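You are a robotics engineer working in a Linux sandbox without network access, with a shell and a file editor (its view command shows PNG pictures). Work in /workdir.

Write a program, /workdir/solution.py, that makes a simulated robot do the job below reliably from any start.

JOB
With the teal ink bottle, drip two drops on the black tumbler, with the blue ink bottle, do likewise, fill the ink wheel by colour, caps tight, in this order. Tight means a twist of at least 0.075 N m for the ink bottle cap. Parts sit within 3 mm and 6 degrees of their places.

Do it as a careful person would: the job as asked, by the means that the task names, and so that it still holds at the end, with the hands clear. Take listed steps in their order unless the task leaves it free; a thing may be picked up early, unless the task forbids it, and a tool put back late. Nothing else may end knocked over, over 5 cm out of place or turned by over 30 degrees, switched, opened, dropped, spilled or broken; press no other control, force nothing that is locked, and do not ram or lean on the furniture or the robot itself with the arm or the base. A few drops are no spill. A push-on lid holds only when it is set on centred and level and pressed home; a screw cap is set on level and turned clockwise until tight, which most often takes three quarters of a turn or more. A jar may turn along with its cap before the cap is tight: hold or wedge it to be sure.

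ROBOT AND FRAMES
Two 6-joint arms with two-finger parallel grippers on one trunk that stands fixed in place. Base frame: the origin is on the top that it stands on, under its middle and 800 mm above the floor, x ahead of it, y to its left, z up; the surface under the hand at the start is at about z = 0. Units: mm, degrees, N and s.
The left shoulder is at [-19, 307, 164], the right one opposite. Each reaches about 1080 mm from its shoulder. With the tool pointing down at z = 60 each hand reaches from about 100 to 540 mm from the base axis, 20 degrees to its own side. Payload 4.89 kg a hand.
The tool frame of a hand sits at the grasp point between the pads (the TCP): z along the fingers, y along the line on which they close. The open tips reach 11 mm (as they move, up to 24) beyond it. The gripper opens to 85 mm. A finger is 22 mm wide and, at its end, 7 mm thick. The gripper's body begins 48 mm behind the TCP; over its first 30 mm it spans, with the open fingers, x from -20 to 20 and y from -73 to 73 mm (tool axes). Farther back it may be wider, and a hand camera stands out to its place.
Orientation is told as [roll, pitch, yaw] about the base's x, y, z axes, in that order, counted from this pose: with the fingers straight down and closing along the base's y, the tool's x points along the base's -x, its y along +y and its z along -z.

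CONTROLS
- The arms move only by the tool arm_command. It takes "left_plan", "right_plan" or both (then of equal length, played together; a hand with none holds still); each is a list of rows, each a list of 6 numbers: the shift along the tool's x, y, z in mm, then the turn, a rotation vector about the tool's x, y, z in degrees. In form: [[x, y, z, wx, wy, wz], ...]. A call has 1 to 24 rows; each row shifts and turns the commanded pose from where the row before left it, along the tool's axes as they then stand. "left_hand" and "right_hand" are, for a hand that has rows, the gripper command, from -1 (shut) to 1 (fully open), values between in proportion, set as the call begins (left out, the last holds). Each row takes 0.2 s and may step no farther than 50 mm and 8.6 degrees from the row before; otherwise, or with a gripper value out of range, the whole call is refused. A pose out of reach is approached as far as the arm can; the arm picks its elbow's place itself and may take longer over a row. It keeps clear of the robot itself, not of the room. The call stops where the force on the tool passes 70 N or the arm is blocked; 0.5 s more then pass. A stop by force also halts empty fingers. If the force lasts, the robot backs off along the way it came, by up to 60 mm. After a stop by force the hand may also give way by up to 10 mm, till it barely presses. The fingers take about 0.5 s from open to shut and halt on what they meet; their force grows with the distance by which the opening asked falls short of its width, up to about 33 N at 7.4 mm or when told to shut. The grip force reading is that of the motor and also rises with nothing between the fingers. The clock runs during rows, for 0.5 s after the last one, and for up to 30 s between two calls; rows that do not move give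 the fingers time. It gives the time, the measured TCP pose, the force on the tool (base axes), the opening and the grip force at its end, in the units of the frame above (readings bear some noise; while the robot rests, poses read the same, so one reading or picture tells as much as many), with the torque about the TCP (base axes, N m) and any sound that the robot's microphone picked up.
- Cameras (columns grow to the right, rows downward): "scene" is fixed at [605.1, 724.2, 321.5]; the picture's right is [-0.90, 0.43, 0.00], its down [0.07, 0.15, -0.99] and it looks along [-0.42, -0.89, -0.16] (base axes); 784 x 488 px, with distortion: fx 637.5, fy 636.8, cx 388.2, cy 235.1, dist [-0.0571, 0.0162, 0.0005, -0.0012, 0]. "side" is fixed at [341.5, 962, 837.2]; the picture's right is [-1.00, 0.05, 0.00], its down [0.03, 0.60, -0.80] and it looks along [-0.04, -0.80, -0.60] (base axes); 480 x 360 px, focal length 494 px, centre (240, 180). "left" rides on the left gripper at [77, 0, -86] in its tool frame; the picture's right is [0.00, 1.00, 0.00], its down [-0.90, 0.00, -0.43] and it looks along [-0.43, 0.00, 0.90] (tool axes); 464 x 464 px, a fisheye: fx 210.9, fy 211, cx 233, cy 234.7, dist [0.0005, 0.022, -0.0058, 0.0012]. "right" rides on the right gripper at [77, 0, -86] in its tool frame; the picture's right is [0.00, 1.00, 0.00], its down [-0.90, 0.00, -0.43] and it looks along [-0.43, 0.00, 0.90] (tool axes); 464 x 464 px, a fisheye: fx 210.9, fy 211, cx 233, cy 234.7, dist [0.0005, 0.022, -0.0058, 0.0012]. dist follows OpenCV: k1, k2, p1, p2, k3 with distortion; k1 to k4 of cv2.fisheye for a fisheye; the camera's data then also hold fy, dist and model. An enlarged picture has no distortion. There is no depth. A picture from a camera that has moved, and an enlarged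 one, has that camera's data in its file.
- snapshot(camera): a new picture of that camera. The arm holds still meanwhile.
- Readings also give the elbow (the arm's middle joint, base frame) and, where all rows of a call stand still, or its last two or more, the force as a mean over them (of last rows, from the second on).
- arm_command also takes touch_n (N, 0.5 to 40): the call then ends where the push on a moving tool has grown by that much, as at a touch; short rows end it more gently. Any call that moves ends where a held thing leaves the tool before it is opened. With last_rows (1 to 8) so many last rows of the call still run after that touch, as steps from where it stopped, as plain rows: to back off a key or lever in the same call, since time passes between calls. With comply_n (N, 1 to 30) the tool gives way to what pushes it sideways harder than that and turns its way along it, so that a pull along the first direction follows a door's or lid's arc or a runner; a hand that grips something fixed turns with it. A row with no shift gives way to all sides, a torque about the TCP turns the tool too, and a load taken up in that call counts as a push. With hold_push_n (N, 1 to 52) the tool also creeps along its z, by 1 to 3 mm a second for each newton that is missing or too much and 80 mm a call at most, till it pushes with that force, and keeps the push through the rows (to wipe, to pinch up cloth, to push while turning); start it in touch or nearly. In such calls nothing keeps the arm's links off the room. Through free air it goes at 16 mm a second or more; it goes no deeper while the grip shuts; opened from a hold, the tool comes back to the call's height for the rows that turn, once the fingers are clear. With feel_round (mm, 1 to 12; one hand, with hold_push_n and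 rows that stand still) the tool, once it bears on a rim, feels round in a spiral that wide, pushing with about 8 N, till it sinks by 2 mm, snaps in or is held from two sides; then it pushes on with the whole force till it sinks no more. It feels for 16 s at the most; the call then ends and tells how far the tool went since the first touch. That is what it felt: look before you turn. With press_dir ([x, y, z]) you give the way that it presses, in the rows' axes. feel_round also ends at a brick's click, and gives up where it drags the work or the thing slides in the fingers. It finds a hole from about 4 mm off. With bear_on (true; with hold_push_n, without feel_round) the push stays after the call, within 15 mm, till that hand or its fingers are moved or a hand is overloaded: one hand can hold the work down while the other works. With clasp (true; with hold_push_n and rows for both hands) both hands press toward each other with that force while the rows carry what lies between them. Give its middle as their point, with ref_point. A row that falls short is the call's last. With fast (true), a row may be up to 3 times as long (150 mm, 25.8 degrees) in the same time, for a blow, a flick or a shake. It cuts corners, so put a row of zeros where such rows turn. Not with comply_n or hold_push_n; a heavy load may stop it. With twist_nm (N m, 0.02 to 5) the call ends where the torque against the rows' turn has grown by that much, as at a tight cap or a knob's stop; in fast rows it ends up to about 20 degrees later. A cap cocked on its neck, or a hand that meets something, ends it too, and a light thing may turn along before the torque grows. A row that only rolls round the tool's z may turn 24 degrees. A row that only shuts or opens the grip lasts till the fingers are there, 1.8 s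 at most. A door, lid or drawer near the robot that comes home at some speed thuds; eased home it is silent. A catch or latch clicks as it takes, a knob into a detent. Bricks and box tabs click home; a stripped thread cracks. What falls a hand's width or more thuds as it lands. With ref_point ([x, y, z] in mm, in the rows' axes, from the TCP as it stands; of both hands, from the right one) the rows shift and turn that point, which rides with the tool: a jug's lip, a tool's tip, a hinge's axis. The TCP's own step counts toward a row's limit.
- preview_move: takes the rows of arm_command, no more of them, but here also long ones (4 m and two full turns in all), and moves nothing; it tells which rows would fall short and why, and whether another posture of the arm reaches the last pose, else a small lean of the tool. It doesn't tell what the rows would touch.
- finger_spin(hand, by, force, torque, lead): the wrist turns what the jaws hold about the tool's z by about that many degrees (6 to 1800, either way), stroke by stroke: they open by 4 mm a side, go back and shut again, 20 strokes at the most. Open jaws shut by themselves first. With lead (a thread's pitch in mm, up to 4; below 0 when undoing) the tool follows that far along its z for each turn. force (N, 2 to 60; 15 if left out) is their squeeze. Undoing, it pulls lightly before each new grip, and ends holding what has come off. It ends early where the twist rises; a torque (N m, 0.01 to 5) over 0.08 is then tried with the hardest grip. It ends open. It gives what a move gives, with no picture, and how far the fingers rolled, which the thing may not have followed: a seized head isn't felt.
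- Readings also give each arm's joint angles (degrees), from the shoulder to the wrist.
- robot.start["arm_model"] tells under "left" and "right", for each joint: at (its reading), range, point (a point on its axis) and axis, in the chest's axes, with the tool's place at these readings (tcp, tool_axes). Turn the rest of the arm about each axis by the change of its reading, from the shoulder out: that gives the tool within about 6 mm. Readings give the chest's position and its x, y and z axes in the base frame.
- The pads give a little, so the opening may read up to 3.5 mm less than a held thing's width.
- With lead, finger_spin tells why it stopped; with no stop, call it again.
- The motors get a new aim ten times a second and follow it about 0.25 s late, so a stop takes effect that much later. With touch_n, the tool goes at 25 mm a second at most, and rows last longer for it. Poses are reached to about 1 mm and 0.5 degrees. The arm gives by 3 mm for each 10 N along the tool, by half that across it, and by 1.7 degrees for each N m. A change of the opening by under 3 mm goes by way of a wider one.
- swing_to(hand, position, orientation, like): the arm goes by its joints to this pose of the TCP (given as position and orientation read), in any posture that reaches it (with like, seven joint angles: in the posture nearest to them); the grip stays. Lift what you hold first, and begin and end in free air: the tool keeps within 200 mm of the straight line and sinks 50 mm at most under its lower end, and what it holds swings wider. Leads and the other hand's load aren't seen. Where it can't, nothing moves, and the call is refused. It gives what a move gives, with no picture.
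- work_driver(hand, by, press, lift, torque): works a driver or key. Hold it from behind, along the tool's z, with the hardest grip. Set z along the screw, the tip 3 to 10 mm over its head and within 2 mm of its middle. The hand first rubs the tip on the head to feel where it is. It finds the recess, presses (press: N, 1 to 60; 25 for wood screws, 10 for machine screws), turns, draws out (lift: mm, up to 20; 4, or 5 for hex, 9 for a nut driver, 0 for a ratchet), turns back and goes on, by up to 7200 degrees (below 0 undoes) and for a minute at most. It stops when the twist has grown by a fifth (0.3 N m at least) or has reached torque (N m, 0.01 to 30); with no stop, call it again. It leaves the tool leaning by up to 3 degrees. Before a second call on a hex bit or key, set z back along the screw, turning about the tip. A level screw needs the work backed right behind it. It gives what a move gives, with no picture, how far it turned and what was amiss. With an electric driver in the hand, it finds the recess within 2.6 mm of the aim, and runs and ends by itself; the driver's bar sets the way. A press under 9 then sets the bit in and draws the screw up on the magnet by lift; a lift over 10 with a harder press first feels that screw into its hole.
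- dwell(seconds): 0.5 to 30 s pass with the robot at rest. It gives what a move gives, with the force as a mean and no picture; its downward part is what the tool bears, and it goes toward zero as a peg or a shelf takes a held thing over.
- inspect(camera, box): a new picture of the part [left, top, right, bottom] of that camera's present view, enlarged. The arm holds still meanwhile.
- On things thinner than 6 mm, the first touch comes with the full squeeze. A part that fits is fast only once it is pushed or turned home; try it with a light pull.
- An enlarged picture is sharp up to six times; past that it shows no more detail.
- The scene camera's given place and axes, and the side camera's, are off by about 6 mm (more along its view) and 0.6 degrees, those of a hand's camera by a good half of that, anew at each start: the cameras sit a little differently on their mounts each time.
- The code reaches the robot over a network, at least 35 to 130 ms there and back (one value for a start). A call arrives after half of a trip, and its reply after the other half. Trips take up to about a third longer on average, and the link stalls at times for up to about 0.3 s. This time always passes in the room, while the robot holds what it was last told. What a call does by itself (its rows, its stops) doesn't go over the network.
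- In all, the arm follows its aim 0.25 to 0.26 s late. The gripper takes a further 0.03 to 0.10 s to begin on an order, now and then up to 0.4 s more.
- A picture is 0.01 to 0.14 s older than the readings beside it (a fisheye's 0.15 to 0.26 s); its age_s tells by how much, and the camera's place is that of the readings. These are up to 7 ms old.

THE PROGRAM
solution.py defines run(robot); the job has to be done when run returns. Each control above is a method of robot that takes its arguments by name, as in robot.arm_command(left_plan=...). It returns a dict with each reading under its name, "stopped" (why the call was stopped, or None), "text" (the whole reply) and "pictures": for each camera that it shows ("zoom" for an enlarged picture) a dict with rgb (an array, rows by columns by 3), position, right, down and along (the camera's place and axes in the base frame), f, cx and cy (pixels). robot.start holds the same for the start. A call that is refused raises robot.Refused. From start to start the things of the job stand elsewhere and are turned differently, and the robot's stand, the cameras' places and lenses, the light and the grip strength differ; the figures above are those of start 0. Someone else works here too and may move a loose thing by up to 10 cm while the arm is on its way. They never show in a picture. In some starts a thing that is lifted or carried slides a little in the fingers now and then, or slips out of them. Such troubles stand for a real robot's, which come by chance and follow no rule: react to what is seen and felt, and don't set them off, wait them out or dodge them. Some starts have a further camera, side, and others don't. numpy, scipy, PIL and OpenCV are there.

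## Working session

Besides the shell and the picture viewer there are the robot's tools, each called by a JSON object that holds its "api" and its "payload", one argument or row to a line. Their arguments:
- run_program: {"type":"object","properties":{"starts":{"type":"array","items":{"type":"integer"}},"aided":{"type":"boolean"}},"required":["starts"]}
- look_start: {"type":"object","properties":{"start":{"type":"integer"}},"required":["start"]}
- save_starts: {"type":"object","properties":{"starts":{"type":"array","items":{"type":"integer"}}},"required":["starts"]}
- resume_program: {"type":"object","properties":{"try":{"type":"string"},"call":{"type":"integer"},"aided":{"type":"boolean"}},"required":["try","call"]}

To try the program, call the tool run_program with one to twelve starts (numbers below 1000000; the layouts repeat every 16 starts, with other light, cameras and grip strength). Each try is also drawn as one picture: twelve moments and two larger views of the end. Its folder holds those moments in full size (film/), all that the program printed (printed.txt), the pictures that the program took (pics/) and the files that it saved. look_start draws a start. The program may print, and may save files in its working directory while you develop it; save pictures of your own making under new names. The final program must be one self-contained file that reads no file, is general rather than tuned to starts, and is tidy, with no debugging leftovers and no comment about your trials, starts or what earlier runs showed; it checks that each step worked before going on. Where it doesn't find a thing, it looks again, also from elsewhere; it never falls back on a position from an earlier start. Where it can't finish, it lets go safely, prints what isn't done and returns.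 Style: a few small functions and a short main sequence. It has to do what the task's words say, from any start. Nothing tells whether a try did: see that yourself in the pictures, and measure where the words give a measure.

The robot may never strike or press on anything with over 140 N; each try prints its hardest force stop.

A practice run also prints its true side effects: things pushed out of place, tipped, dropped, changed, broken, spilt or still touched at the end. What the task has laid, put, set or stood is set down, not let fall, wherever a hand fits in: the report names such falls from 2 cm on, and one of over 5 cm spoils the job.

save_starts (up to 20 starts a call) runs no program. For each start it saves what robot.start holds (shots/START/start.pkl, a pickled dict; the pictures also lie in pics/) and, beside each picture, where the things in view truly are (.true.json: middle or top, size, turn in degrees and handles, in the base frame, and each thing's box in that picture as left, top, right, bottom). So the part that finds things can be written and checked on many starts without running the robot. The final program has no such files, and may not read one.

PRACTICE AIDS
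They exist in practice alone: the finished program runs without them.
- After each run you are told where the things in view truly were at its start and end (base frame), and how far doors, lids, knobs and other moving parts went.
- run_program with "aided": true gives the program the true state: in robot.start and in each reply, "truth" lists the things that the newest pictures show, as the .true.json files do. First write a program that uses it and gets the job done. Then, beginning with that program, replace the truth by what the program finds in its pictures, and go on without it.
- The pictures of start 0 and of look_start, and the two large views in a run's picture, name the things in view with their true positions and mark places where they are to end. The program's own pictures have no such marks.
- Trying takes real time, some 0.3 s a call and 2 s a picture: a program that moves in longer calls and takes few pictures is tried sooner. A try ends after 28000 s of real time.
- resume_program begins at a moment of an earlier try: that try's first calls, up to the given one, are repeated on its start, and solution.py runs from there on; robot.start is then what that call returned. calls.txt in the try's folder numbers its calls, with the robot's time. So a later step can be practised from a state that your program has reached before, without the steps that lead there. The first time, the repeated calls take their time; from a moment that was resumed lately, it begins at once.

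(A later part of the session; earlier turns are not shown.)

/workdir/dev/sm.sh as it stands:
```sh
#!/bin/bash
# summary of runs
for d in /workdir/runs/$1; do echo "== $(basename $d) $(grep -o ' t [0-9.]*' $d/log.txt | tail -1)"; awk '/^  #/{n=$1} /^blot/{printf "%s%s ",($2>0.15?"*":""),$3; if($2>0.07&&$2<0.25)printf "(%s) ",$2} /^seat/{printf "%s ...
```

{"api": "run_program", "payload": {
  "starts": [65,83,68,71,74,77,92,79],
  "aided": true
}}

```text
start 65: the program ran to its end; ended at 666 s after 408 calls; force stops 0; side effects: none; picture: runs/041_start65/film.png
truly, at the start (base frame, mm): teal ink bottle middle [226.0, -184.0, 43.0], turned -64.0 degrees; black tumbler middle [350.0, 135.0, 96.0], turned 0.0 degrees; blue ink bottle middle [212.0, -242.0, 43.0], turned -76.0 degrees; red ink bottle middle [305.0, -138.0, 43.0], turned 169.0 degrees; orange ink bottle middle [290.0, -211.0, 43.0], turned -80.0 degrees; yellow ink bottle middle [347.0, -312.0, 43.0], turned -107.0 degrees; green ink bottle middle [419.0, -337.0, 43.0], turned -70.0 degrees; purple ink bottle middle [237.0, -315.0, 43.0], turned -82.0 degrees; pink ink bottle middle [163.0, -322.0, 43.0], turned -93.0 degrees; white ink bottle middle [192.0, -119.0, 43.0], turned -79.0 degrees; ink bottle cap middle [174.0, -164.0, 17.0], turned -83.0 degrees; ink bottle cap middle [166.0, -212.0, 17.0], turned -96.0 degrees; lid middle [535.0, -180.0, 83.0], turned -65.0 degrees; dial middle [550.0, -120.0, 48.0], turned to 0.0 degrees (shut 0.0, open 355.0); ink bottle cap middle [347.0, -312.0, 73.0], turned -107.0 degrees; ink bottle cap middle [299.0, -397.0, 73.0], turned -106.0 degrees
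truly, at the end (base frame, mm): teal ink bottle middle [471.0, -222.0, 55.0], turned -155.0 degrees; black tumbler middle [350.0, 134.0, 96.0], turned 0.0 degrees; blue ink bottle middle [446.0, -252.0, 55.0], turned -58.0 degrees; red ink bottle middle [374.0, -165.0, 55.0], turned -151.0 degrees; orange ink bottle middle [408.0, -146.0, 55.0], turned -92.0 degrees; yellow ink bottle middle [447.0, -153.0, 55.0], turned -126.0 degrees; green ink bottle middle [471.0, -183.0, 55.0], turned -91.0 degrees; purple ink bottle middle [408.0, -258.0, 55.0], turned -91.0 degrees; pink ink bottle middle [374.0, -238.0, 55.0], turned 60.0 degrees; white ink bottle middle [361.0, -202.0, 55.0], turned -90.0 degrees; ink bottle cap middle [446.0, -252.0, 85.0], turned 142.0 degrees; ink bottle cap middle [471.0, -222.0, 85.0], turned 48.0 degrees; ink bottle cap middle [361.0, -202.0, 85.0], turned -90.0 degrees; ink bottle cap middle [374.0, -165.0, 85.0], turned -151.0 degrees; ink bottle cap middle [374.0, -238.0, 85.0], turned 60.0 degrees; ink bottle cap middle [408.0, -146.0, 85.0], turned -92.0 degrees
truly, parts that move: dial turns from 0 (shut) to 355 (open) degrees: 0 at the start, 0 to 0 on the way, 0 at the end; drive socket turns from 0 (shut) to 360 (open) degrees: 3102.7 at the start, 3102.7 to 3508.9 on the way, 3508.9 at the end
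Done.

start 83: the program ran to its end; ended at 766 s after 430 calls; force stops 0; side effects: none; picture: runs/041_start83/film.png
truly, at the start (base frame, mm): teal ink bottle middle [211.0, -201.0, 43.0], turned -71.0 degrees; black tumbler middle [350.0, 135.0, 96.0], turned 0.0 degrees; blue ink bottle middle [229.0, -267.0, 43.0], turned 103.0 degrees; red ink bottle middle [285.0, -148.0, 43.0], turned -112.0 degrees; orange ink bottle middle [380.0, -323.0, 43.0], turned -82.0 degrees; yellow ink bottle middle [302.0, -270.0, 43.0], turned -87.0 degrees; green ink bottle middle [256.0, -327.0, 43.0], turned -86.0 degrees; purple ink bottle middle [201.0, -318.0, 43.0], turned -85.0 degrees; pink ink bottle middle [186.0, -387.0, 43.0], turned -52.0 degrees; white ink bottle middle [183.0, -105.0, 43.0], turned -110.0 degrees; ink bottle cap middle [162.0, -175.0, 17.0], turned -90.0 degrees; ink bottle cap middle [162.0, -243.0, 17.0], turned -93.0 degrees; white tumbler middle [675.0, -439.0, 285.0], turned -90.0 degrees; pink foam arm middle [675.0, -435.0, 175.0], turned -90.0 degrees; alcohol spray bottle trigger middle [649.0, -550.0, 180.0], turned to -0.0 degrees (shut 0.0, open 20.0); green foam arm middle [675.0, -326.0, 175.0], turned -90.0 degrees
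truly, at the end (base frame, mm): teal ink bottle middle [472.0, -221.0, 55.0], turned 0.0 degrees; black tumbler middle [350.0, 134.0, 96.0], turned 0.0 degrees; blue ink bottle middle [447.0, -251.0, 55.0], turned 127.0 degrees; red ink bottle middle [375.0, -165.0, 55.0], turned -93.0 degrees; orange ink bottle middle [408.0, -146.0, 55.0], turned -64.0 degrees; yellow ink bottle middle [447.0, -152.0, 55.0], turned -90.0 degrees; green ink bottle middle [472.0, -182.0, 55.0], turned -139.0 degrees; purple ink bottle middle [408.0, -258.0, 55.0], turned -90.0 degrees; pink ink bottle middle [374.0, -239.0, 55.0], turned 103.0 degrees; white ink bottle middle [362.0, -202.0, 55.0], turned -107.0 degrees; ink bottle cap middle [447.0, -251.0, 85.0], turned 141.0 degrees; ink bottle cap middle [472.0, -221.0, 85.0], turned 35.0 degrees; ink bottle cap middle [362.0, -202.0, 85.0], turned -107.0 degrees; ink bottle cap middle [374.0, -239.0, 85.0], turned 103.0 degrees; ink bottle cap middle [375.0, -165.0, 85.0], turned -93.0 degrees; ink bottle cap middle [408.0, -258.0, 85.0], turned -90.0 degrees
truly, parts that move: alcohol spray bottle trigger turns from 0 (shut) to 20 (open) degrees: -0 at the start, -0 to -0 on the way, -0 at the end; drive socket turns from 0 (shut) to 360 (open) degrees: 631 at the start, 631 to 4651.1 on the way, 4651.1 at the end
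Trouble: stopped in row 1 (left hand): the held thing left the tool; the commanded pose is now the measured one
Done.

start 68: the program ran to its end; ended at 748 s after 437 calls; force stops 0; side effects: none; picture: runs/041_start68/film.png
truly, at the start (base frame, mm): teal ink bottle middle [234.0, -192.0, 43.0], turned 78.0 degrees; black tumbler middle [350.0, 135.0, 96.0], turned 0.0 degrees; blue ink bottle middle [216.0, -271.0, 43.0], turned 101.0 degrees; red ink bottle middle [283.0, -180.0, 43.0], turned -91.0 degrees; orange ink bottle middle [274.0, -247.0, 43.0], turned -70.0 degrees; yellow ink bottle middle [280.0, -330.0, 43.0], turned -169.0 degrees; green ink bottle middle [336.0, -333.0, 43.0], turned 28.0 degrees; purple ink bottle middle [162.0, -320.0, 43.0], turned -80.0 degrees; pink ink bottle middle [213.0, -410.0, 43.0], turned 53.0 degrees; white ink bottle middle [215.0, -142.0, 43.0], turned -111.0 degrees; ink bottle cap middle [162.0, -175.0, 17.0], turned -90.0 degrees; ink bottle cap middle [163.0, -250.0, 17.0], turned -96.0 degrees; ink bottle cap middle [280.0, -330.0, 73.0], turned -169.0 degrees; ink bottle cap middle [274.0, -247.0, 73.0], turned -70.0 degrees; ink bottle cap middle [162.0, -320.0, 73.0], turned -80.0 degrees; ink bottle cap middle [336.0, -333.0, 73.0], turned 28.0 degrees
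truly, at the end (base frame, mm): teal ink bottle middle [470.0, -223.0, 55.0], turned 142.0 degrees; black tumbler middle [350.0, 134.0, 96.0], turned -180.0 degrees; blue ink bottle middle [443.0, -253.0, 55.0], turned 133.0 degrees; red ink bottle middle [372.0, -166.0, 55.0], turned -63.0 degrees; orange ink bottle middle [407.0, -147.0, 55.0], turned -72.0 degrees; yellow ink bottle middle [445.0, -153.0, 55.0], turned -154.0 degrees; green ink bottle middle [470.0, -184.0, 55.0], turned 1.0 degrees; purple ink bottle middle [405.0, -259.0, 55.0], turned 89.0 degrees; pink ink bottle middle [373.0, -239.0, 55.0], turned 138.0 degrees; white ink bottle middle [359.0, -202.0, 55.0], turned -107.0 degrees; ink bottle cap middle [470.0, -223.0, 85.0], turned 59.0 degrees; ink bottle cap middle [443.0, -253.0, 85.0], turned 141.0 degrees; ink bottle cap middle [359.0, -202.0, 85.0], turned -107.0 degrees; ink bottle cap middle [373.0, -239.0, 85.0], turned 138.0 degrees; ink bottle cap middle [372.0, -166.0, 85.0], turned -63.0 degrees; ink bottle cap middle [405.0, -259.0, 85.0], turned 89.0 degrees
truly, parts that move: drive socket turns from 0 (shut) to 360 (open) degrees: 326.5 at the start, 326.5 to 4687.7 on the way, 4687.7 at the end; dial turns from 0 (shut) to 355 (open) degrees: 0 at the start, 0 to 0 on the way, 0 at the end
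Trouble: stopped in row 1 (left hand): the held thing left the tool; the commanded pose is now the measured one
Done.

start 71: the program ran to its end; ended at 712 s after 415 calls; force stops 0; side effects: none; picture: runs/041_start71/film.png
truly, at the start (base frame, mm): teal ink bottle middle [211.0, -204.0, 43.0], turned -68.0 degrees; black tumbler middle [350.0, 135.0, 96.0], turned 0.0 degrees; blue ink bottle middle [207.0, -263.0, 43.0], turned -64.0 degrees; red ink bottle middle [291.0, -146.0, 43.0], turned 134.0 degrees; orange ink bottle middle [400.0, -348.0, 43.0], turned -63.0 degrees; yellow ink bottle middle [264.0, -220.0, 43.0], turned -86.0 degrees; green ink bottle middle [325.0, -329.0, 43.0], turned -64.0 degrees; purple ink bottle middle [152.0, -339.0, 43.0], turned -71.0 degrees; pink ink bottle middle [189.0, -410.0, 43.0], turned -124.0 degrees; white ink bottle middle [193.0, -124.0, 43.0], turned -85.0 degrees; ink bottle cap middle [161.0, -180.0, 17.0], turned -87.0 degrees; ink bottle cap middle [156.0, -244.0, 17.0], turned -83.0 degrees; lid middle [535.0, -180.0, 83.0], turned -65.0 degrees; dial middle [550.0, -120.0, 48.0], turned to 0.0 degrees (shut 0.0, open 355.0); ink bottle cap middle [264.0, -220.0, 73.0], turned -86.0 degrees; ink bottle cap middle [325.0, -329.0, 73.0], turned -64.0 degrees
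truly, at the end (base frame, mm): teal ink bottle middle [472.0, -221.0, 55.0], turned -142.0 degrees; black tumbler middle [350.0, 134.0, 96.0], turned 0.0 degrees; blue ink bottle middle [447.0, -251.0, 55.0], turned -43.0 degrees; red ink bottle middle [374.0, -165.0, 55.0], turned 161.0 degrees; orange ink bottle middle [408.0, -146.0, 55.0], turned -39.0 degrees; yellow ink bottle middle [447.0, -152.0, 55.0], turned -91.0 degrees; green ink bottle middle [472.0, -181.0, 55.0], turned -150.0 degrees; purple ink bottle middle [409.0, -258.0, 55.0], turned 86.0 degrees; pink ink bottle middle [376.0, -238.0, 55.0], turned 29.0 degrees; white ink bottle middle [362.0, -201.0, 55.0], turned -88.0 degrees; ink bottle cap middle [472.0, -221.0, 85.0], turned 45.0 degrees; ink bottle cap middle [447.0, -251.0, 85.0], turned 143.0 degrees; ink bottle cap middle [362.0, -201.0, 85.0], turned -88.0 degrees; ink bottle cap middle [374.0, -165.0, 85.0], turned 161.0 degrees; ink bottle cap middle [376.0, -238.0, 85.0], turned 29.0 degrees; ink bottle cap middle [408.0, -146.0, 85.0], turned -39.0 degrees
truly, parts that move: dial turns from 0 (shut) to 355 (open) degrees: 0 at the start, 0 to 0 on the way, 0 at the end; drive socket turns from 0 (shut) to 360 (open) degrees: 591.8 at the start, 591.8 to 3550.7 on the way, 3550.7 at the end
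Done.

start 74: the program ran to its end; ended at 677 s after 397 calls; force stops 0; side effects: none; picture: runs/041_start74/film.png
truly, at the start (base frame, mm): teal ink bottle middle [211.0, -201.0, 43.0], turned -71.0 degrees; black tumbler middle [350.0, 135.0, 96.0], turned 0.0 degrees; blue ink bottle middle [227.0, -276.0, 43.0], turned -69.0 degrees; red ink bottle middle [279.0, -148.0, 43.0], turned -98.0 degrees; orange ink bottle middle [390.0, -333.0, 43.0], turned -44.0 degrees; yellow ink bottle middle [294.0, -239.0, 43.0], turned -122.0 degrees; green ink bottle middle [321.0, -343.0, 43.0], turned 80.0 degrees; purple ink bottle middle [157.0, -302.0, 43.0], turned -97.0 degrees; pink ink bottle middle [187.0, -413.0, 43.0], turned -103.0 degrees; white ink bottle middle [187.0, -132.0, 43.0], turned -86.0 degrees; ink bottle cap middle [162.0, -175.0, 17.0], turned -90.0 degrees; ink bottle cap middle [178.0, -253.0, 17.0], turned -88.0 degrees; ink bottle cap middle [294.0, -239.0, 73.0], turned -122.0 degrees; ink bottle cap middle [321.0, -343.0, 73.0], turned 80.0 degrees; ink bottle cap middle [157.0, -302.0, 73.0], turned -97.0 degrees; ink bottle cap middle [299.0, -397.0, 73.0], turned -106.0 degrees
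truly, at the end (base frame, mm): teal ink bottle middle [472.0, -220.0, 55.0], turned -158.0 degrees; black tumbler middle [350.0, 134.0, 96.0], turned -180.0 degrees; blue ink bottle middle [447.0, -251.0, 55.0], turned -44.0 degrees; red ink bottle middle [374.0, -165.0, 55.0], turned -68.0 degrees; orange ink bottle middle [408.0, -145.0, 55.0], turned -75.0 degrees; yellow ink bottle middle [446.0, -152.0, 55.0], turned -123.0 degrees; green ink bottle middle [472.0, -182.0, 55.0], turned 148.0 degrees; purple ink bottle middle [409.0, -258.0, 55.0], turned -137.0 degrees; pink ink bottle middle [375.0, -238.0, 55.0], turned 45.0 degrees; white ink bottle middle [361.0, -202.0, 55.0], turned -90.0 degrees; ink bottle cap middle [472.0, -220.0, 85.0], turned 64.0 degrees; ink bottle cap middle [447.0, -251.0, 85.0], turned 140.0 degrees; ink bottle cap middle [361.0, -202.0, 85.0], turned -90.0 degrees; ink bottle cap middle [375.0, -238.0, 85.0], turned 45.0 degrees; ink bottle cap middle [374.0, -165.0, 85.0], turned -68.0 degrees; ink bottle cap middle [409.0, -258.0, 85.0], turned -137.0 degrees
truly, parts that move: drive socket turns from 0 (shut) to 360 (open) degrees: 329.6 at the start, 329.6 to 3623.2 on the way, 3623.2 at the end
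Done.

start 77: the program ran to its end; ended at 669 s after 387 calls; force stops 0; side effects: none; picture: runs/041_start77/film.png
truly, at the start (base frame, mm): teal ink bottle middle [208.0, -203.0, 43.0], turned -69.0 degrees; black tumbler middle [350.0, 135.0, 96.0], turned 0.0 degrees; blue ink bottle middle [245.0, -273.0, 43.0], turned 71.0 degrees; red ink bottle middle [285.0, -165.0, 43.0], turned 113.0 degrees; orange ink bottle middle [264.0, -219.0, 43.0], turned -79.0 degrees; yellow ink bottle middle [294.0, -274.0, 43.0], turned -92.0 degrees; green ink bottle middle [422.0, -329.0, 43.0], turned 163.0 degrees; purple ink bottle middle [217.0, -331.0, 43.0], turned -67.0 degrees; pink ink bottle middle [176.0, -394.0, 43.0], turned 95.0 degrees; white ink bottle middle [194.0, -87.0, 43.0], turned -57.0 degrees; ink bottle cap middle [158.0, -179.0, 17.0], turned -87.0 degrees; ink bottle cap middle [162.0, -233.0, 17.0], turned -90.0 degrees; ink bottle cap middle [299.0, -397.0, 73.0], turned -106.0 degrees; heat gun switch middle [368.0, -563.0, 49.0], slid to 0.0 (shut 0.0, open 16.0); ink bottle cap middle [285.0, -165.0, 73.0], turned 113.0 degrees; gold ink bottle middle [299.0, -397.0, 43.0], turned -106.0 degrees
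truly, at the end (base frame, mm): teal ink bottle middle [471.0, -221.0, 55.0], turned -68.0 degrees; black tumbler middle [350.0, 134.0, 96.0], turned 0.0 degrees; blue ink bottle middle [446.0, -251.0, 55.0], turned 106.0 degrees; red ink bottle middle [374.0, -164.0, 55.0], turned 150.0 degrees; orange ink bottle middle [408.0, -145.0, 55.0], turned -91.0 degrees; yellow ink bottle middle [446.0, -152.0, 55.0], turned -104.0 degrees; green ink bottle middle [470.0, -182.0, 55.0], turned 90.0 degrees; purple ink bottle middle [408.0, -257.0, 55.0], turned -45.0 degrees; pink ink bottle middle [374.0, -237.0, 55.0], turned -109.0 degrees; white ink bottle middle [361.0, -201.0, 55.0], turned -150.0 degrees; ink bottle cap middle [471.0, -221.0, 85.0], turned 46.0 degrees; ink bottle cap middle [446.0, -251.0, 85.0], turned 140.0 degrees; ink bottle cap middle [361.0, -201.0, 85.0], turned -150.0 degrees; ink bottle cap middle [374.0, -237.0, 85.0], turned -109.0 degrees; ink bottle cap middle [374.0, -164.0, 85.0], turned 150.0 degrees; ink bottle cap middle [408.0, -257.0, 85.0], turned -45.0 degrees
truly, parts that move: heat gun switch slides from 0 (shut) to 16 (open) mm: 0 at the start, 0 to 0 on the way, 0 at the end; drive socket turns from 0 (shut) to 360 (open) degrees: 376.4 at the start, 376.4 to 3814.9 on the way, 3814.9 at the end; dial turns from 0 (shut) to 355 (open) degrees: 0 at the start, 0 to 0 on the way, 0 at the end
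Done.

start 92: the program ran to its end; ended at 726 s after 426 calls; force stops 0; side effects: none; picture: runs/041_start92/film.png
truly, at the start (base frame, mm): teal ink bottle middle [215.0, -200.0, 43.0], turned -72.0 degrees; black tumbler middle [350.0, 135.0, 96.0], turned 0.0 degrees; blue ink bottle middle [206.0, -254.0, 43.0], turned -70.0 degrees; red ink bottle middle [297.0, -142.0, 43.0], turned -142.0 degrees; orange ink bottle middle [274.0, -198.0, 43.0], turned -85.0 degrees; yellow ink bottle middle [345.0, -324.0, 43.0], turned -14.0 degrees; green ink bottle middle [290.0, -264.0, 43.0], turned -96.0 degrees; purple ink bottle middle [207.0, -316.0, 43.0], turned -89.0 degrees; pink ink bottle middle [238.0, -409.0, 13.0], turned -93.0 degrees; white ink bottle middle [232.0, -142.0, 43.0], turned -84.0 degrees; ink bottle cap middle [167.0, -173.0, 17.0], turned -91.0 degrees; ink bottle cap middle [157.0, -229.0, 17.0], turned -90.0 degrees; heat gun switch middle [368.0, -563.0, 49.0], slid to 0.0 (shut 0.0, open 16.0); white tumbler middle [675.0, -439.0, 285.0], turned -90.0 degrees; pink foam arm middle [675.0, -435.0, 175.0], turned -90.0 degrees; heat gun middle [396.0, -520.0, 28.0], turned 60.0 degrees
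truly, at the end (base frame, mm): teal ink bottle middle [471.0, -221.0, 55.0], turned -170.0 degrees; black tumbler middle [350.0, 134.0, 96.0], turned -180.0 degrees; blue ink bottle middle [446.0, -251.0, 55.0], turned -42.0 degrees; red ink bottle middle [374.0, -164.0, 55.0], turned -151.0 degrees; orange ink bottle middle [408.0, -145.0, 55.0], turned -92.0 degrees; yellow ink bottle middle [446.0, -152.0, 55.0], turned -91.0 degrees; green ink bottle middle [471.0, -182.0, 55.0], turned -90.0 degrees; purple ink bottle middle [408.0, -257.0, 55.0], turned -115.0 degrees; pink ink bottle middle [374.0, -238.0, 55.0], turned 6.0 degrees; white ink bottle middle [360.0, -201.0, 55.0], turned -53.0 degrees; ink bottle cap middle [471.0, -221.0, 85.0], turned 37.0 degrees; ink bottle cap middle [446.0, -251.0, 85.0], turned 142.0 degrees; ink bottle cap middle [360.0, -201.0, 85.0], turned -53.0 degrees; ink bottle cap middle [374.0, -238.0, 85.0], turned 6.0 degrees; ink bottle cap middle [374.0, -164.0, 85.0], turned -151.0 degrees; ink bottle cap middle [408.0, -257.0, 85.0], turned -115.0 degrees
truly, parts that move: heat gun switch slides from 0 (shut) to 16 (open) mm: 0 at the start, 0 to 0 on the way, 0 at the end; drive socket turns from 0 (shut) to 360 (open) degrees: 380.8 at the start, 380.8 to 4091.6 on the way, 4091.6 at the end
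Done.

start 79: the program ran to its end; ended at 764 s after 447 calls; force stops 0; side effects: none; picture: runs/041_start79/film.png
truly, at the start (base frame, mm): teal ink bottle middle [220.0, -217.0, 43.0], turned 179.0 degrees; black tumbler middle [350.0, 135.0, 96.0], turned 0.0 degrees; blue ink bottle middle [174.0, -298.0, 43.0], turned -103.0 degrees; red ink bottle middle [300.0, -164.0, 43.0], turned -71.0 degrees; orange ink bottle middle [293.0, -225.0, 43.0], turned -48.0 degrees; yellow ink bottle middle [348.0, -321.0, 43.0], turned -98.0 degrees; green ink bottle middle [297.0, -340.0, 43.0], turned -109.0 degrees; purple ink bottle middle [246.0, -305.0, 43.0], turned 79.0 degrees; pink ink bottle middle [221.0, -362.0, 43.0], turned 148.0 degrees; white ink bottle middle [207.0, -160.0, 43.0], turned -71.0 degrees; ink bottle cap middle [162.0, -175.0, 17.0], turned -90.0 degrees; ink bottle cap middle [150.0, -234.0, 17.0], turned -84.0 degrees; ink bottle cap middle [246.0, -305.0, 73.0], turned 79.0 degrees; ink bottle cap middle [221.0, -362.0, 73.0], turned 148.0 degrees; ink bottle cap middle [297.0, -340.0, 73.0], turned -109.0 degrees; lid middle [535.0, -180.0, 83.0], turned -65.0 degrees
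truly, at the end (base frame, mm): teal ink bottle middle [470.0, -221.0, 55.0], turned 81.0 degrees; black tumbler middle [350.0, 134.0, 96.0], turned 0.0 degrees; blue ink bottle middle [445.0, -251.0, 55.0], turned -99.0 degrees; red ink bottle middle [374.0, -164.0, 55.0], turned -75.0 degrees; orange ink bottle middle [407.0, -145.0, 55.0], turned -57.0 degrees; yellow ink bottle middle [446.0, -152.0, 55.0], turned -127.0 degrees; green ink bottle middle [471.0, -182.0, 55.0], turned -177.0 degrees; purple ink bottle middle [406.0, -257.0, 55.0], turned 75.0 degrees; pink ink bottle middle [373.0, -237.0, 55.0], turned 150.0 degrees; white ink bottle middle [360.0, -200.0, 55.0], turned -72.0 degrees; ink bottle cap middle [445.0, -251.0, 85.0], turned 125.0 degrees; ink bottle cap middle [470.0, -221.0, 85.0], turned 56.0 degrees; ink bottle cap middle [360.0, -200.0, 85.0], turned -72.0 degrees; ink bottle cap middle [373.0, -237.0, 85.0], turned 150.0 degrees; ink bottle cap middle [374.0, -164.0, 85.0], turned -75.0 degrees; ink bottle cap middle [406.0, -257.0, 85.0], turned 75.0 degrees
truly, parts that move: drive socket turns from 0 (shut) to 360 (open) degrees: 335.5 at the start, 335.5 to 5222.2 on the way, 5222.2 at the end; dial turns from 0 (shut) to 355 (open) degrees: 0 at the start, 0 to 0 on the way, 0 at the end
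Trouble: the teal bottle does not go into its well
Done.
```

```bash
cd /workdir && dev/sm.sh '041_*'; grep -n -B25 -A12 TROUBLE runs/041_start79/log.txt | cut -c1-260
```

```text
== 041_start65  t 666.4
6.9 7.4 *11.1 *15.8 *7.8 11.1 11.5 *16.7 te:11 bl:-0 wh:-0 re:-0 or:0 ye:12 pu:0 pi:0 gr:-0 CAPt:16 CAPt:10 CAPb:16 CAPb:10 Tre:0 Tor:0 Tye:0 Tgr:0 Tte:1 Tbl:0 Tpu:0 Tpi:0 Twh:0 
== 041_start68  t 748.3

   #71 stopped in row 1 (left hand): the held thing left the tool; the comman
*5.6 9.0 9.5 *12.5 8.7 9.6 *9.6 12.8 12.7 *15.7 te:0 bl:-0 wh:-0 re:0 or:-0 pu:0 ye:11 gr:-0 pi:-0 CAPt:10 CAPb:10 Tre:0 Tor:0 Tye:0 Tgr:0 Tte:0 Tbl:0 Tpu:0 Tpi:0 Twh:0 
== 041_start71  t 712.4
*10.1 *14.8 4.3 *10.5 11.4 *15.2 te:11 bl:0 wh:-0 re:-0 ye:0 gr:-0 pu:-0 or:0 pi:-0 CAPt:17 CAPt:16 CAPt:10 CAPb:10 Tre:0 Tor:0 Tye:0 Tgr:0 Tte:0 Tbl:0 Tpu:0 Tpi:0 Twh:0 
== 041_start74  t 676.9
*8.4 12.3 12.4 *16.4 *8.2 12.1 12.8 *15.4 te:0 bl:0 wh:-0 re:0 ye:0 pu:0 or:0 gr:0 pi:0 CAPt:16 CAPt:16 CAPt:16 CAPt:10 CAPb:10 Tre:0 Tor:0 Tye:0 Tgr:0 Tte:1 Tbl:0 Tpu:0 Tpi:0 Twh:0 
== 041_start77  t 669.2
6.7 6.4 *9.8 *14.2 *7.4 10.7 10.8 *13.8 wh:-0 te:-0 bl:-0 re:0 or:0 ye:0 gr:-0 pu:0 pi:-0 CAPt:10 CAPb:10 Tre:0 Tor:0 Tye:0 Tgr:0 Tte:0 Tbl:0 Tpu:0 Tpi:0 Twh:0 
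== 041_start79  t 764.3
7.1 7.1 *10.9 *14.0 5.1 4.9 8.1 8.0 *10.6 *14.0 te:14 
   #167 the teal bottle does not go into its well
te:3 bl:0 wh:-0 re:2 or:-0 pu:12 ye:0 gr:-0 pi:1 CAPt:17 CAPt:11 CAPb:16 CAPb:16 CAPb:16 CAPb:16 CAPb:16 CAPb:16 CAPb:10 Tre:0 Tor:0 Tye:0 Tgr:0 Tte:1 Tbl:0 Tpu:0 Tpi:0 Twh:0 
== 041_start83  t 765.8

   #68 stopped in row 1 (left hand): the held thing left the tool; the comman
*9.3 12.6 12.6 *17.3 7.5 8.0 *12.2 *16.9 te:0 bl:0 wh:-0 re:-0 ye:-0 pu:-0 or:-0 gr:-0 pi:0 CAPt:10 CAPt:10 CAPb:10 Tre:0 Tor:0 Tye:0 Tgr:0 Tte:1 Tbl:0 Tpu:0 Tpi:0 Twh:0 
== 041_start92  t 726.1
5.4 5.3 8.0 7.8 *9.7 11.3 11.3 *15.3 5.7 6.2 7.1 7.6 *9.7 11.6 12.8 *16.0 te:0 bl:-0 re:-0 wh:-0 or:-0 gr:-0 pu:-0 ye:-0 pi:-0 CAPt:3 CAPb:10 Tre:-0 Tor:0 Tye:0 Tgr:0 Tte:0 Tbl:0 Tpu:0 Tpi:0 Twh:0 
220-blot 0.59 14.0
221-  #147 arm_c plan=24 t 232.3 [334.2 166.1 261.7] [-1.  69.8 -1.3] F [0.1 0.  0.1] M -0.01 w 27.4 g 14.0 q7 4.2  
222-  #148 arm_c plan=1 t 233.1 [334.2 166.1 261.6] [-1.3 69.9 -1.6] F [ 0.9 -0.3 -0.6] M -0.03 w 27.4 g 14.0 q7 4.0  
223-  #149 arm_c plan=12 t 236.2 [172.5   0.4  56.7] [  0.8  69.8 -18.9] F [-0.6  1.1  0.6] M 0.0 w 27.4 g 14.4 q7 9.0  
224-  #150 arm_c plan=2 t 237.2 [176.4   1.4  55.9] [  0.8  69.9 -18.9] F [-0.1  1.  -0.3] M -0.01 w 27.4 g 14.3 q7 8.8  
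225-  #151 arm_c plan=2 t 238.2 [172.9   1.5  54.8] [  0.8  69.9 -18.9] F [0.3 0.6 0.2] M 0.0 w 27.4 g 13.5 q7 8.9  
226-  #152 arm_c plan=7 touch_n=3 t 240.0 [172.9   2.4  33.3] [  0.8  69.9 -18.9] F [ 0.1 -0.3  0.5] M -0.02 w 27.4 g 14.0 q7 8.9 STOP stopped in row 6 (left hand): the force on the tool changed by as much as was asked; the commanded pose now lies on the row's
227-  #153 arm_c plan=1 hand=43.4 t 241.0 [172.9   2.4  33.2] [  0.8  69.9 -18.9] F [ 0.2  0.  -0.2] M -0.01 w 43.6 g 0.1 q7 8.9  
228-  #154 arm_c plan=6 t 242.8 [172.3   2.8 135.5] [  0.8  69.9 -18.9] F [-0.2 -0.5  0.5] M -0.01 w 43.6 g 0.1 q7 8.9  
229-  #155 arm_c plan=18 hand=35.0 t 247.0 [129.   13.8 134.6] [ -0.1   0.4 -20.1] F [-0.4  0.1  0.1] M 0.0 w 35.9 g 0.0 q7 41.1  
230-  #156 inspect
231-locate open teal 0.37 [127.75  13.37   0.  ] [135.2   6.    0. ] [0. 0. 1.]
232-  #157 arm_c plan=2 t 248.4 [134.4   4.7 113.7] [  0.    0.4 -20.1] F [-0.4  0.2  0. ] M -0.03 w 35.9 g 0.2 q7 41.1  
233-  #158 arm_c plan=2 t 249.4 [136.    5.8 113.6] [ -0.1   0.4 -20.1] F [-0.2 -0.9 -0.3] M 0.0 w 35.9 g 0.1 q7 40.8  
234-  #159 arm_c plan=8 touch_n=5 t 251.6 [136.8   7.6  79.4] [ -0.1   0.4 -20.1] F [0.7 0.5 0. ] M 0.02 w 35.9 g 0.1 q7 40.6  
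235-  #160 arm_c plan=1 hand=0.0 t 252.8 [136.7   7.6  79.5] [ -0.1   0.4 -20.1] F [ 0.  -0.2  0.4] M 0.01 w 14.8 g 29.3 q7 40.6  
236-  #161 arm_c plan=6 t 254.6 [136.4   9.6 191.4] [ -0.1   0.4 -20.1] F [-0.2  0.1 -0.1] M -0.01 w 14.8 g 28.7 q7 40.5  
237-  #162 arm_c plan=12 t 257.6 [ 492.9 -230.   200.8] [  0.1  -0.1 -20.1] F [-0.1 -1.1 -0.5] M 0.0 w 14.8 g 28.8 q7 26.4  
238-  #163 inspect
239-wheel 0.7 [ 415.82 -200.08   19.85] [1.07 1.15 1.14 1.13 0.   1.15 1.06 1.05 1.1 ]
240-  #164 arm_c plan=6 t 260.1 [ 463.7 -219.8  120.6] [  0.1  -0.1 -20.1] F [ 0.7 -0.3  0.5] M 0.01 w 14.8 g 28.8 q7 27.5  
241-  #165 arm_c plan=2 t 261.1 [ 469.  -219.9  121.8] [  0.1  -0.1 -20.1] F [ 0.3  0.  -0.6] M 0.03 w 14.8 g 28.7 q7 27.2  
242-  #166 arm_c plan=9 touch_n=9 t 262.9 [ 470.7 -219.9  105.3] [  0.1  -0.1 -20.1] F [0.  0.2 1. ] M 0.03 w 14.8 g 28.7 q7 27.1 STOP stopped in row 6 (left hand): the force on the tool changed by as much as was asked; the commanded pose now lies on the row's
243-seat teal 13.79
244-  #167 arm_c plan=2 hold_push_n=8 feel_round=3.5 t 280.1 [ 470.2 -219.6  103.7] [ -0.2  -0.4 -18. ] F [ 1.1 -1.2  7.6] M -0.02 w 14.8 g 28.4 q7 29.1  {'the left tool went since the first touch': [-1.0, 0.4, -1.6]}
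245:TROUBLE the teal bottle does not go into its well
246-  #168 arm_c plan=7 t 282.1 [ 467.5 -217.9  215. ] [  0.1   0.3 -20.6] F [0. 0. 0.] M -0.04 w 14.8 g 29.0 q7 26.7  
247-  #169 arm_c plan=15 t 285.8 [132.5  74.8 126.8] [ -0.1  -0.1 -20. ] F [-1.1  0.3  0.1] M 0.02 w 14.8 g 28.4 q7 35.7  
248-  #170 arm_c plan=2 t 286.8 [127.9  72.8 123.5] [ -0.1  -0.1 -20. ] F [-0.2 -0.6 -0.8] M -0.05 w 14.8 g 28.6 q7 36.6  
249-  #171 arm_c plan=12 touch_n=3 t 289.7 [126.7  72.2  78.7] [ -0.1  -0.1 -20. ] F [-0.2  0.   1.8] M -0.03 w 14.8 g 28.8 q7 36.8 STOP stopped in row 12 (left hand): the force on the tool changed by as much as was asked; the commanded pose now lies on the ro
250-  #172 arm_c plan=1 hand=30.8 t 290.7 [126.7  72.2  78.7] [ -0.1  -0.1 -20. ] F [ 0.3 -0.5 -0.6] M 0.04 w 30.7 g 0.1 q7 36.8  
251-  #173 arm_c plan=4 t 292.1 [128.9  73.1 136.1] [ -0.2  -0.1 -20. ] F [0.2 0.1 0.2] M 0.0 w 30.7 g 0.1 q7 36.5  
252-  #174 arm_c plan=10 hand=85.0 t 294.7 [288.9 127.5 261.4] [ 0.2  0.1 -0.2] F [ 0.6 -0.3 -0.9] M 0.01 w 85.0 g 0.1 q7 30.6  
253-  #175 snapshot
254-  #176 arm_c plan=8 hand=85.0 t 297.3 [ 252.7 -107.   228.5] [-0.2  0.   0.3] F [ 0.4 -0.1  0.1] M 0.02 w 85.0 g 0.1 q7 56.3  
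255-  #177 snapshot
256-  #178 arm_c plan=7 hand=85.0 t 299.7 [ 250.1 -321.1  229.4] [ 0.1 -0.1 29.7] F [ 0.4 -1.1 -0.2] M 0.02 w 85.0 g 0.1 q7 95.2  
257-  #179 snapshot
```

```bash
cd /workdir && cat dev/show.py; python3 dev/show.py 041_start79 85 168 'teal' | cut -c1-220 | head -150
```

```text
import sys,json,re,glob
# show.py run from to [name regex]: log lines with truth of named things
d=glob.glob('/workdir/runs/'+sys.argv[1])[0]; a,b=int(sys.argv[2]),int(sys.argv[3]); pat=sys.argv[4] if len(sys.argv)>4 else None
T={}
try: T=dict(json.loads(l) for l in open(d+'/truth.jsonl'))
except Exception: pass
n=0
for l in open(d+'/log.txt'):
    m=re.match(r'  #(\d+)',l)
    if m: n=int(m[1])
    if a<=n<=b and not l.startswith('guess'):
        l=re.sub(r'\s+',' ',l).replace('[ ','[').replace(' ]',']').replace('arm_c ','').replace('stopped in row','r').replace('(left hand): the','')
        l=re.sub(r' q7 \S+','',l)
        if 'STOP' in l: l=l[:l.index('STOP')+(110 if 'feel' in l else 24)]
        x=''
        if m and pat and ' t ' in l:
            p=[float(v) for v in re.search(r' t \S+ \[(.*?)\]',l)[1].split()]
            x=[(*map(int,t['centre']),int(t['yaw']),t['tilt']) for t in T.get(n,[]) if re.search(pat,t['name']) and (t['name']!='ink bottle cap' or abs(t['centre'][0]-p[0])+abs(t['centre'][1]-p[1])<16)]
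        print(l.strip(),str(x).replace(' ','') if x else '')
#85 inspect 
blot 0.61 10.9 
#86 plan=6 t 145.1 [331.2 90.2 230.7] [-30.5 -66.8 -147.8] F [0.7 0. -0.4] M 0.0 w 28.1 g 11.5 [(336,92,221,-102,138)]
#87 inspect 
#88 plan=1 hand=23.3 t 146.3 [331.2 90.1 230.7] [-30.5 -66.8 -147.8] F [0.6 0.4 0.] M 0.01 w 28.1 g 11.0 [(336,92,221,-102,138)]
#89 plan=1 hand=23.0 t 147.1 [331.2 90.1 230.7] [-30.5 -66.8 -147.8] F [-0.5 0.2 0.3] M -0.02 w 28.1 g 11.3 [(336,92,221,-102,138)]
#90 plan=1 hand=22.8 t 147.8 [331.2 90.1 230.7] [-30.5 -66.8 -147.8] F [-0.2 -1. 0.5] M -0.04 w 28.1 g 11.7 [(336,92,221,-102,138)]
#91 plan=1 hand=22.5 t 149.2 [331.2 90.2 230.7] [-29.4 -67.1 -148.8] F [0.1 0.3 0.] M 0.03 w 28.1 g 14.0 [(336,92,221,-102,138)]
#92 inspect 
blot 0.56 14.0 
#93 plan=24 t 154.9 [330.2 90.5 259.4] [0.4 69.8 0.2] F [-0.3 1.2 -0.2] M 0.0 w 28.1 g 13.6 [(327,91,270,109,1)]
#94 plan=1 t 155.7 [330.1 90.5 259.3] [0.1 69.8 -0.2] F [0. -0.3 -0.4] M 0.0 w 28.1 g 14.3 [(327,91,270,109,1)]
#95 plan=12 t 158.8 [130.6 16.5 54.] [0.4 70. -19.4] F [0.2 -0.4 -0.2] M -0.01 w 27.4 g 12.9 [(128,18,65,93,0)]
#96 plan=2 t 159.8 [130.3 11.5 55.1] [0.4 70.1 -19.4] F [0.8 0. -0.6] M 0.0 w 27.4 g 13.9 [(128,12,66,93,0)]
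#97 plan=2 t 160.8 [131.4 11.3 54.] [0.4 70.1 -19.4] F [-0.4 0.6 -0.9] M -0.02 w 27.4 g 13.7 [(129,12,65,93,0)]
#98 plan=7 touch_n=3 t 162.7 [132.6 7.7 32.2] [0.4 70.1 -19.4] F [0.5 -1. 1.1] M 0.0 w 27.4 g 13.1 STOP r 6  force on the t [(130,9,43,93,0)]
#99 plan=1 hand=43.4 t 163.7 [131.7 9. 32.] [0.4 70.1 -19.5] F [0.4 -0.3 -0.8] M -0.01 w 43.6 g 0.0 [(130,9,43,93,0)]
#100 plan=6 t 165.5 [131.7 9.9 135.1] [0.4 70.1 -19.4] F [0. 0.7 0.] M -0.01 w 43.6 g 0.0 [(130,9,43,93,0)]
#101 plan=18 hand=35.0 t 169.8 [171.1 -299.5 137.4] [0. -0.1 -20.2] F [-0.5 0. 0.5] M 0.01 w 35.8 g 0.1 [(130,9,43,93,0)]
#102 inspect 
locate open blue 0.5 [173.3 -298.73 0.] [174.37 -298.09 0.] [0. 0. 1.] 
#103 plan=2 t 171.2 [174.2 -297.5 114.1] [0. -0.1 -20.2] F [-1.4 0.2 0.3] M -0.01 w 35.8 g 0.1 [(130,9,43,93,0)]
#104 plan=9 touch_n=5 t 173.6 [176.4 -298.9 78.4] [0. -0.1 -20.2] F [-1.2 0.2 0.4] M 0.0 w 35.8 g 0.0 [(130,9,43,93,0)]
#105 plan=1 hand=0.0 t 174.6 [176.4 -298.9 78.6] [0. -0.1 -20.2] F [-0.9 0.8 0.2] M -0.02 w 14.9 g 29.2 [(130,9,43,93,0)]
#106 plan=6 t 176.4 [176.3 -298. 191.] [0. -0.1 -20.2] F [0.3 -0.2 -0.3] M 0.04 w 14.9 g 29.1 [(130,9,43,93,0)]
#107 plan=12 t 179.4 [182.8 -1.4 103.6] [0. -0.1 -19.7] F [0.6 0.3 0.] M 0.01 w 14.9 g 28.5 [(130,9,43,93,0)]
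#108 plan=2 t 180.4 [184.7 -3.4 98.7] [0. -0.1 -19.7] F [-0.1 -0.2 -0.6] M -0.01 w 14.9 g 28.9 [(130,9,43,93,0)]
#109 plan=2 t 181.4 [185. -2.4 99.8] [0. -0.1 -19.7] F [0.4 0.5 -0.8] M 0.01 w 14.9 g 29.1 [(130,9,43,93,0)]
#110 plan=7 touch_n=3 t 183.2 [186.2 -2.5 78.6] [0. -0.1 -19.7] F [-0.1 1.5 1.3] M 0.05 w 14.9 g 28.8 STOP r 6  force on the t [(130,9,43,93,0)]
#111 plan=1 hand=30.9 t 184.2 [186.2 -2.5 78.6] [0. -0.1 -19.7] F [0.1 -0.2 -0.5] M 0.01 w 31.5 g 0.1 [(130,9,43,93,0)]
#112 plan=4 t 185.6 [187.5 -1.5 135.3] [0. -0.1 -19.7] F [-0.4 0.2 0.3] M 0.0 w 31.5 g 0.1 [(130,9,43,93,0)]
#113 plan=3 hand=46.0 t 186.8 [182.7 -1.3 134.9] [0. -0.1 -20.2] F [0.4 -0.5 -0.3] M 0.02 w 46.3 g 0.2 [(130,9,43,93,0)]
#114 inspect 
locate open blue 0.51 [182.75 -1.63 0.] [182.96 -1.1 0.] [0. 0. 1.] 
#115 plan=12 t 190.3 [186.8 -4.3 124.2] [0. 70.3 -19.8] F [-1.1 -0.6 -0.3] M 0.02 w 46.3 g 0.1 [(130,9,43,93,0)]
#116 plan=2 t 191.2 [187.1 -1.6 114.6] [0. 70.3 -19.8] F [1.3 0.3 -0.3] M 0.03 w 46.3 g 0.1 [(130,9,43,93,0)]
#117 plan=2 t 192.3 [186.8 -3.8 113.4] [0. 70.3 -19.8] F [-0.4 0.2 0.] M 0.0 w 46.3 g 0.1 [(130,9,43,93,0)]
#118 plan=18 touch_n=5 t 196.5 [189. -4.1 33.3] [0. 70.3 -19.8] F [0.3 -0.5 -0.8] M -0.01 w 46.3 g 0.1 [(130,9,43,93,0)]
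#119 plan=1 hand=26.0 t 198.2 [189.1 -4.1 33.3] [0. 70.3 -19.8] F [-0.6 -0.7 -0.1] M -0.01 w 27.4 g 3.5 [(130,9,43,93,0)]
#120 plan=8 t 200.3 [188.1 -4.5 189.9] [0.1 70.4 -19.7] F [0.4 0.8 -0.5] M 0.02 w 27.4 g 3.5 [(130,9,43,93,0)]
#121 plan=7 t 202.4 [334.9 127.6 263.] [-0.2 69.9 -0.5] F [0. -0.3 0.6] M -0.01 w 27.4 g 3.4 [(130,9,43,93,0)]
#122 plan=24 t 207.8 [336.4 129.5 230.7] [-30.6 -66.8 -147.7] F [-0.5 -0.7 -1.] M -0.03 w 27.4 g 3.7 [(130,9,43,93,0)]
#123 plan=3 t 208.9 [336.4 129.5 230.8] [-30.8 -66.8 -147.5] F [0.5 0.4 -0.4] M 0.03 w 27.4 g 3.2 [(130,9,43,93,0)]
#124 inspect 
#125 plan=1 hand=25.7 t 210.2 [336.4 129.5 230.8] [-30.8 -66.8 -147.5] F [0.1 -0.4 -0.3] M 0.02 w 27.4 g 3.1 [(130,9,43,93,0)]
#126 plan=1 hand=25.5 t 211.0 [336.4 129.5 230.8] [-30.8 -66.8 -147.5] F [-1.4 0.7 0.3] M -0.04 w 27.4 g 3.4 [(130,9,43,93,0)]
#127 plan=1 hand=25.2 t 211.8 [336.4 129.5 230.8] [-30.8 -66.8 -147.5] F [0.1 0.3 -0.3] M 0.0 w 27.4 g 3.4 [(130,9,43,93,0)]
#128 plan=1 hand=25.0 t 212.8 [336.4 129.6 230.7] [-29.7 -67. -148.5] F [0.1 -0.9 0.2] M -0.01 w 27.4 g 5.1 [(130,9,43,93,0)]
#129 inspect 
blot 0.01 5.1 
#130 plan=1 hand=24.8 t 214.0 [336.4 129.6 230.7] [-29.7 -67. -148.5] F [0. 0. 0.] M 0.03 w 27.4 g 4.9 [(130,9,43,93,0)]
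#131 inspect 
blot 0.02 4.9 
#132 plan=1 hand=24.5 t 215.7 [336.4 129.6 230.6] [-29.7 -67. -148.5] F [0.8 0.1 0.4] M 0.0 w 27.4 g 8.1 [(130,9,43,93,0)]
#133 inspect 
blot 0.02 8.1 
#134 plan=1 hand=24.2 t 216.9 [336.4 129.6 230.6] [-29.7 -67. -148.5] F [-0.1 0.5 -0.2] M 0.02 w 27.4 g 8.0 [(130,9,43,93,0)]
#135 inspect 
blot 0.02 8.0 
#136 plan=1 hand=24.0 t 218.1 [336.4 129.6 230.6] [-29.7 -67. -148.5] F [-0.2 0.5 -0.6] M 0.0 w 27.4 g 8.4 [(130,9,43,93,0)]
#137 plan=1 hand=23.8 t 218.9 [336.4 129.6 230.6] [-29.7 -67. -148.5] F [-0.3 -0.6 -0.5] M 0.02 w 27.4 g 8.2 [(130,9,43,93,0)]
#138 plan=1 hand=23.5 t 220.2 [336.4 129.6 230.5] [-29.7 -67. -148.5] F [0.2 -0.1 -0.2] M 0.03 w 27.4 g 10.6 [(130,9,43,93,0)]
#139 inspect 
blot 0.51 10.6 
#140 plan=6 t 222.4 [336.9 167.6 233.8] [-30.1 -66.6 -148.1] F [-0.7 0. -0.4] M 0.04 w 27.4 g 11.1 [(130,9,43,93,0)]
#141 inspect 
#142 plan=1 hand=23.3 t 223.6 [336.9 167.5 233.8] [-30.1 -66.6 -148.1] F [-0.1 0.5 -0.4] M -0.02 w 27.4 g 11.2 [(130,9,43,93,0)]
#143 plan=1 hand=23.0 t 224.4 [336.9 167.5 233.8] [-30.1 -66.6 -148.1] F [-1.5 0.8 0.] M -0.03 w 27.4 g 11.2 [(130,9,43,93,0)]
#144 plan=1 hand=22.8 t 225.2 [336.9 167.6 233.8] [-30.1 -66.6 -148.1] F [-0.4 0.4 1.4] M 0.0 w 27.4 g 11.1 [(130,9,43,93,0)]
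#145 plan=1 hand=22.5 t 226.5 [336.9 167.6 233.8] [-30.1 -66.6 -148.1] F [0.1 1. -0.9] M 0.03 w 27.4 g 14.0 [(130,9,43,93,0)]
#146 inspect 
blot 0.59 14.0 
#147 plan=24 t 232.3 [334.2 166.1 261.7] [-1. 69.8 -1.3] F [0.1 0. 0.1] M -0.01 w 27.4 g 14.0 [(130,9,43,93,0)]
#148 plan=1 t 233.1 [334.2 166.1 261.6] [-1.3 69.9 -1.6] F [0.9 -0.3 -0.6] M -0.03 w 27.4 g 14.0 [(130,9,43,93,0)]
#149 plan=12 t 236.2 [172.5 0.4 56.7] [0.8 69.8 -18.9] F [-0.6 1.1 0.6] M 0.0 w 27.4 g 14.4 [(130,9,43,93,0)]
#150 plan=2 t 237.2 [176.4 1.4 55.9] [0.8 69.9 -18.9] F [-0.1 1. -0.3] M -0.01 w 27.4 g 14.3 [(130,9,43,93,0)]
#151 plan=2 t 238.2 [172.9 1.5 54.8] [0.8 69.9 -18.9] F [0.3 0.6 0.2] M 0.0 w 27.4 g 13.5 [(130,9,43,93,0)]
#152 plan=7 touch_n=3 t 240.0 [172.9 2.4 33.3] [0.8 69.9 -18.9] F [0.1 -0.3 0.5] M -0.02 w 27.4 g 14.0 STOP r 6  force on the t [(130,9,43,93,0)]
#153 plan=1 hand=43.4 t 241.0 [172.9 2.4 33.2] [0.8 69.9 -18.9] F [0.2 0. -0.2] M -0.01 w 43.6 g 0.1 [(130,9,43,93,0)]
#154 plan=6 t 242.8 [172.3 2.8 135.5] [0.8 69.9 -18.9] F [-0.2 -0.5 0.5] M -0.01 w 43.6 g 0.1 [(130,9,43,93,0)]
#155 plan=18 hand=35.0 t 247.0 [129. 13.8 134.6] [-0.1 0.4 -20.1] F [-0.4 0.1 0.1] M 0.0 w 35.9 g 0.0 [(130,9,43,93,0)]
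#156 inspect 
locate open teal 0.37 [127.75 13.37 0.] [135.2 6. 0.] [0. 0. 1.] 
#157 plan=2 t 248.4 [134.4 4.7 113.7] [0. 0.4 -20.1] F [-0.4 0.2 0.] M -0.03 w 35.9 g 0.2 [(130,9,43,93,0)]
#158 plan=2 t 249.4 [136. 5.8 113.6] [-0.1 0.4 -20.1] F [-0.2 -0.9 -0.3] M 0.0 w 35.9 g 0.1 [(130,9,43,93,0)]
#159 plan=8 touch_n=5 t 251.6 [136.8 7.6 79.4] [-0.1 0.4 -20.1] F [0.7 0.5 0.] M 0.02 w 35.9 g 0.1 [(130,9,43,93,0)]
#160 plan=1 hand=0.0 t 252.8 [136.7 7.6 79.5] [-0.1 0.4 -20.1] F [0. -0.2 0.4] M 0.01 w 14.8 g 29.3 [(130,10,43,92,0)]
#161 plan=6 t 254.6 [136.4 9.6 191.4] [-0.1 0.4 -20.1] F [-0.2 0.1 -0.1] M -0.01 w 14.8 g 28.7 [(130,12,155,92,0)]
#162 plan=12 t 257.6 [492.9 -230. 200.8] [0.1 -0.1 -20.1] F [-0.1 -1.1 -0.5] M 0.0 w 14.8 g 28.8 [(487,-228,164,92,0)]
#163 inspect 
wheel 0.7 [415.82 -200.08 19.85] [1.07 1.15 1.14 1.13 0. 1.15 1.06 1.05 1.1] 
#164 plan=6 t 260.1 [463.7 -219.8 120.6] [0.1 -0.1 -20.1] F [0.7 -0.3 0.5] M 0.01 w 14.8 g 28.8 [(458,-218,84,92,0)]
#165 plan=2 t 261.1 [469. -219.9 121.8] [0.1 -0.1 -20.1] F [0.3 0. -0.6] M 0.03 w 14.8 g 28.7 [(463,-218,85,92,0)]
#166 plan=9 touch_n=9 t 262.9 [470.7 -219.9 105.3] [0.1 -0.1 -20.1] F [0. 0.2 1.] M 0.03 w 14.8 g 28.7 STOP r 6  force on the t [(464,-217,69,92,1)]
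seat teal 13.79 
#167 plan=2 hold_push_n=8 feel_round=3.5 t 280.1 [470.2 -219.6 103.7] [-0.2 -0.4 -18.] F [1.1 -1.2 7.6] M -0.02 w 14.8 g 28.4 {'the left tool went since the first touch': [-1.0, 0.4, -1.6]} [(463,-218,69,90,4)]
TROUBLE the teal bottle does not go into its well 
#168 plan=7 t 282.1 [467.5 -217.9 215.] [0.1 0.3 -20.6] F [0. 0. 0.] M -0.04 w 14.8 g 29.0 [(460,-215,180,87,4)]
```

```bash
cd /workdir && cat dev/zoom.py; python3 dev/zoom.py 041_start79:156,163
```

```text
exec(open('/workdir/dev/off.py').read())
ims=[]
for a in sys.argv[1:]:
    r,ns=a.split(':'); d=glob.glob('/workdir/runs/'+r)[0]; L={l[0]:l for l in looks(d)}
    for n in ns.split(','):
        im=cv2.resize(cv2.imread(L[int(n)][1]),(330,330),interpolation=cv2.INTER_AREA); cv2.putText(im,d[-2:]+' #'+n,(3,14),0,0.5,(0,0,255)); ims.append(im)
k=min(4,len(ims))
while len(ims)%k: ims.append(ims[0]*0)
cv2.imwrite('/workdir/view/a.png',np.vstack([np.hstack(ims[i:i+k]) for i in range(0,len(ims),k)]))
```

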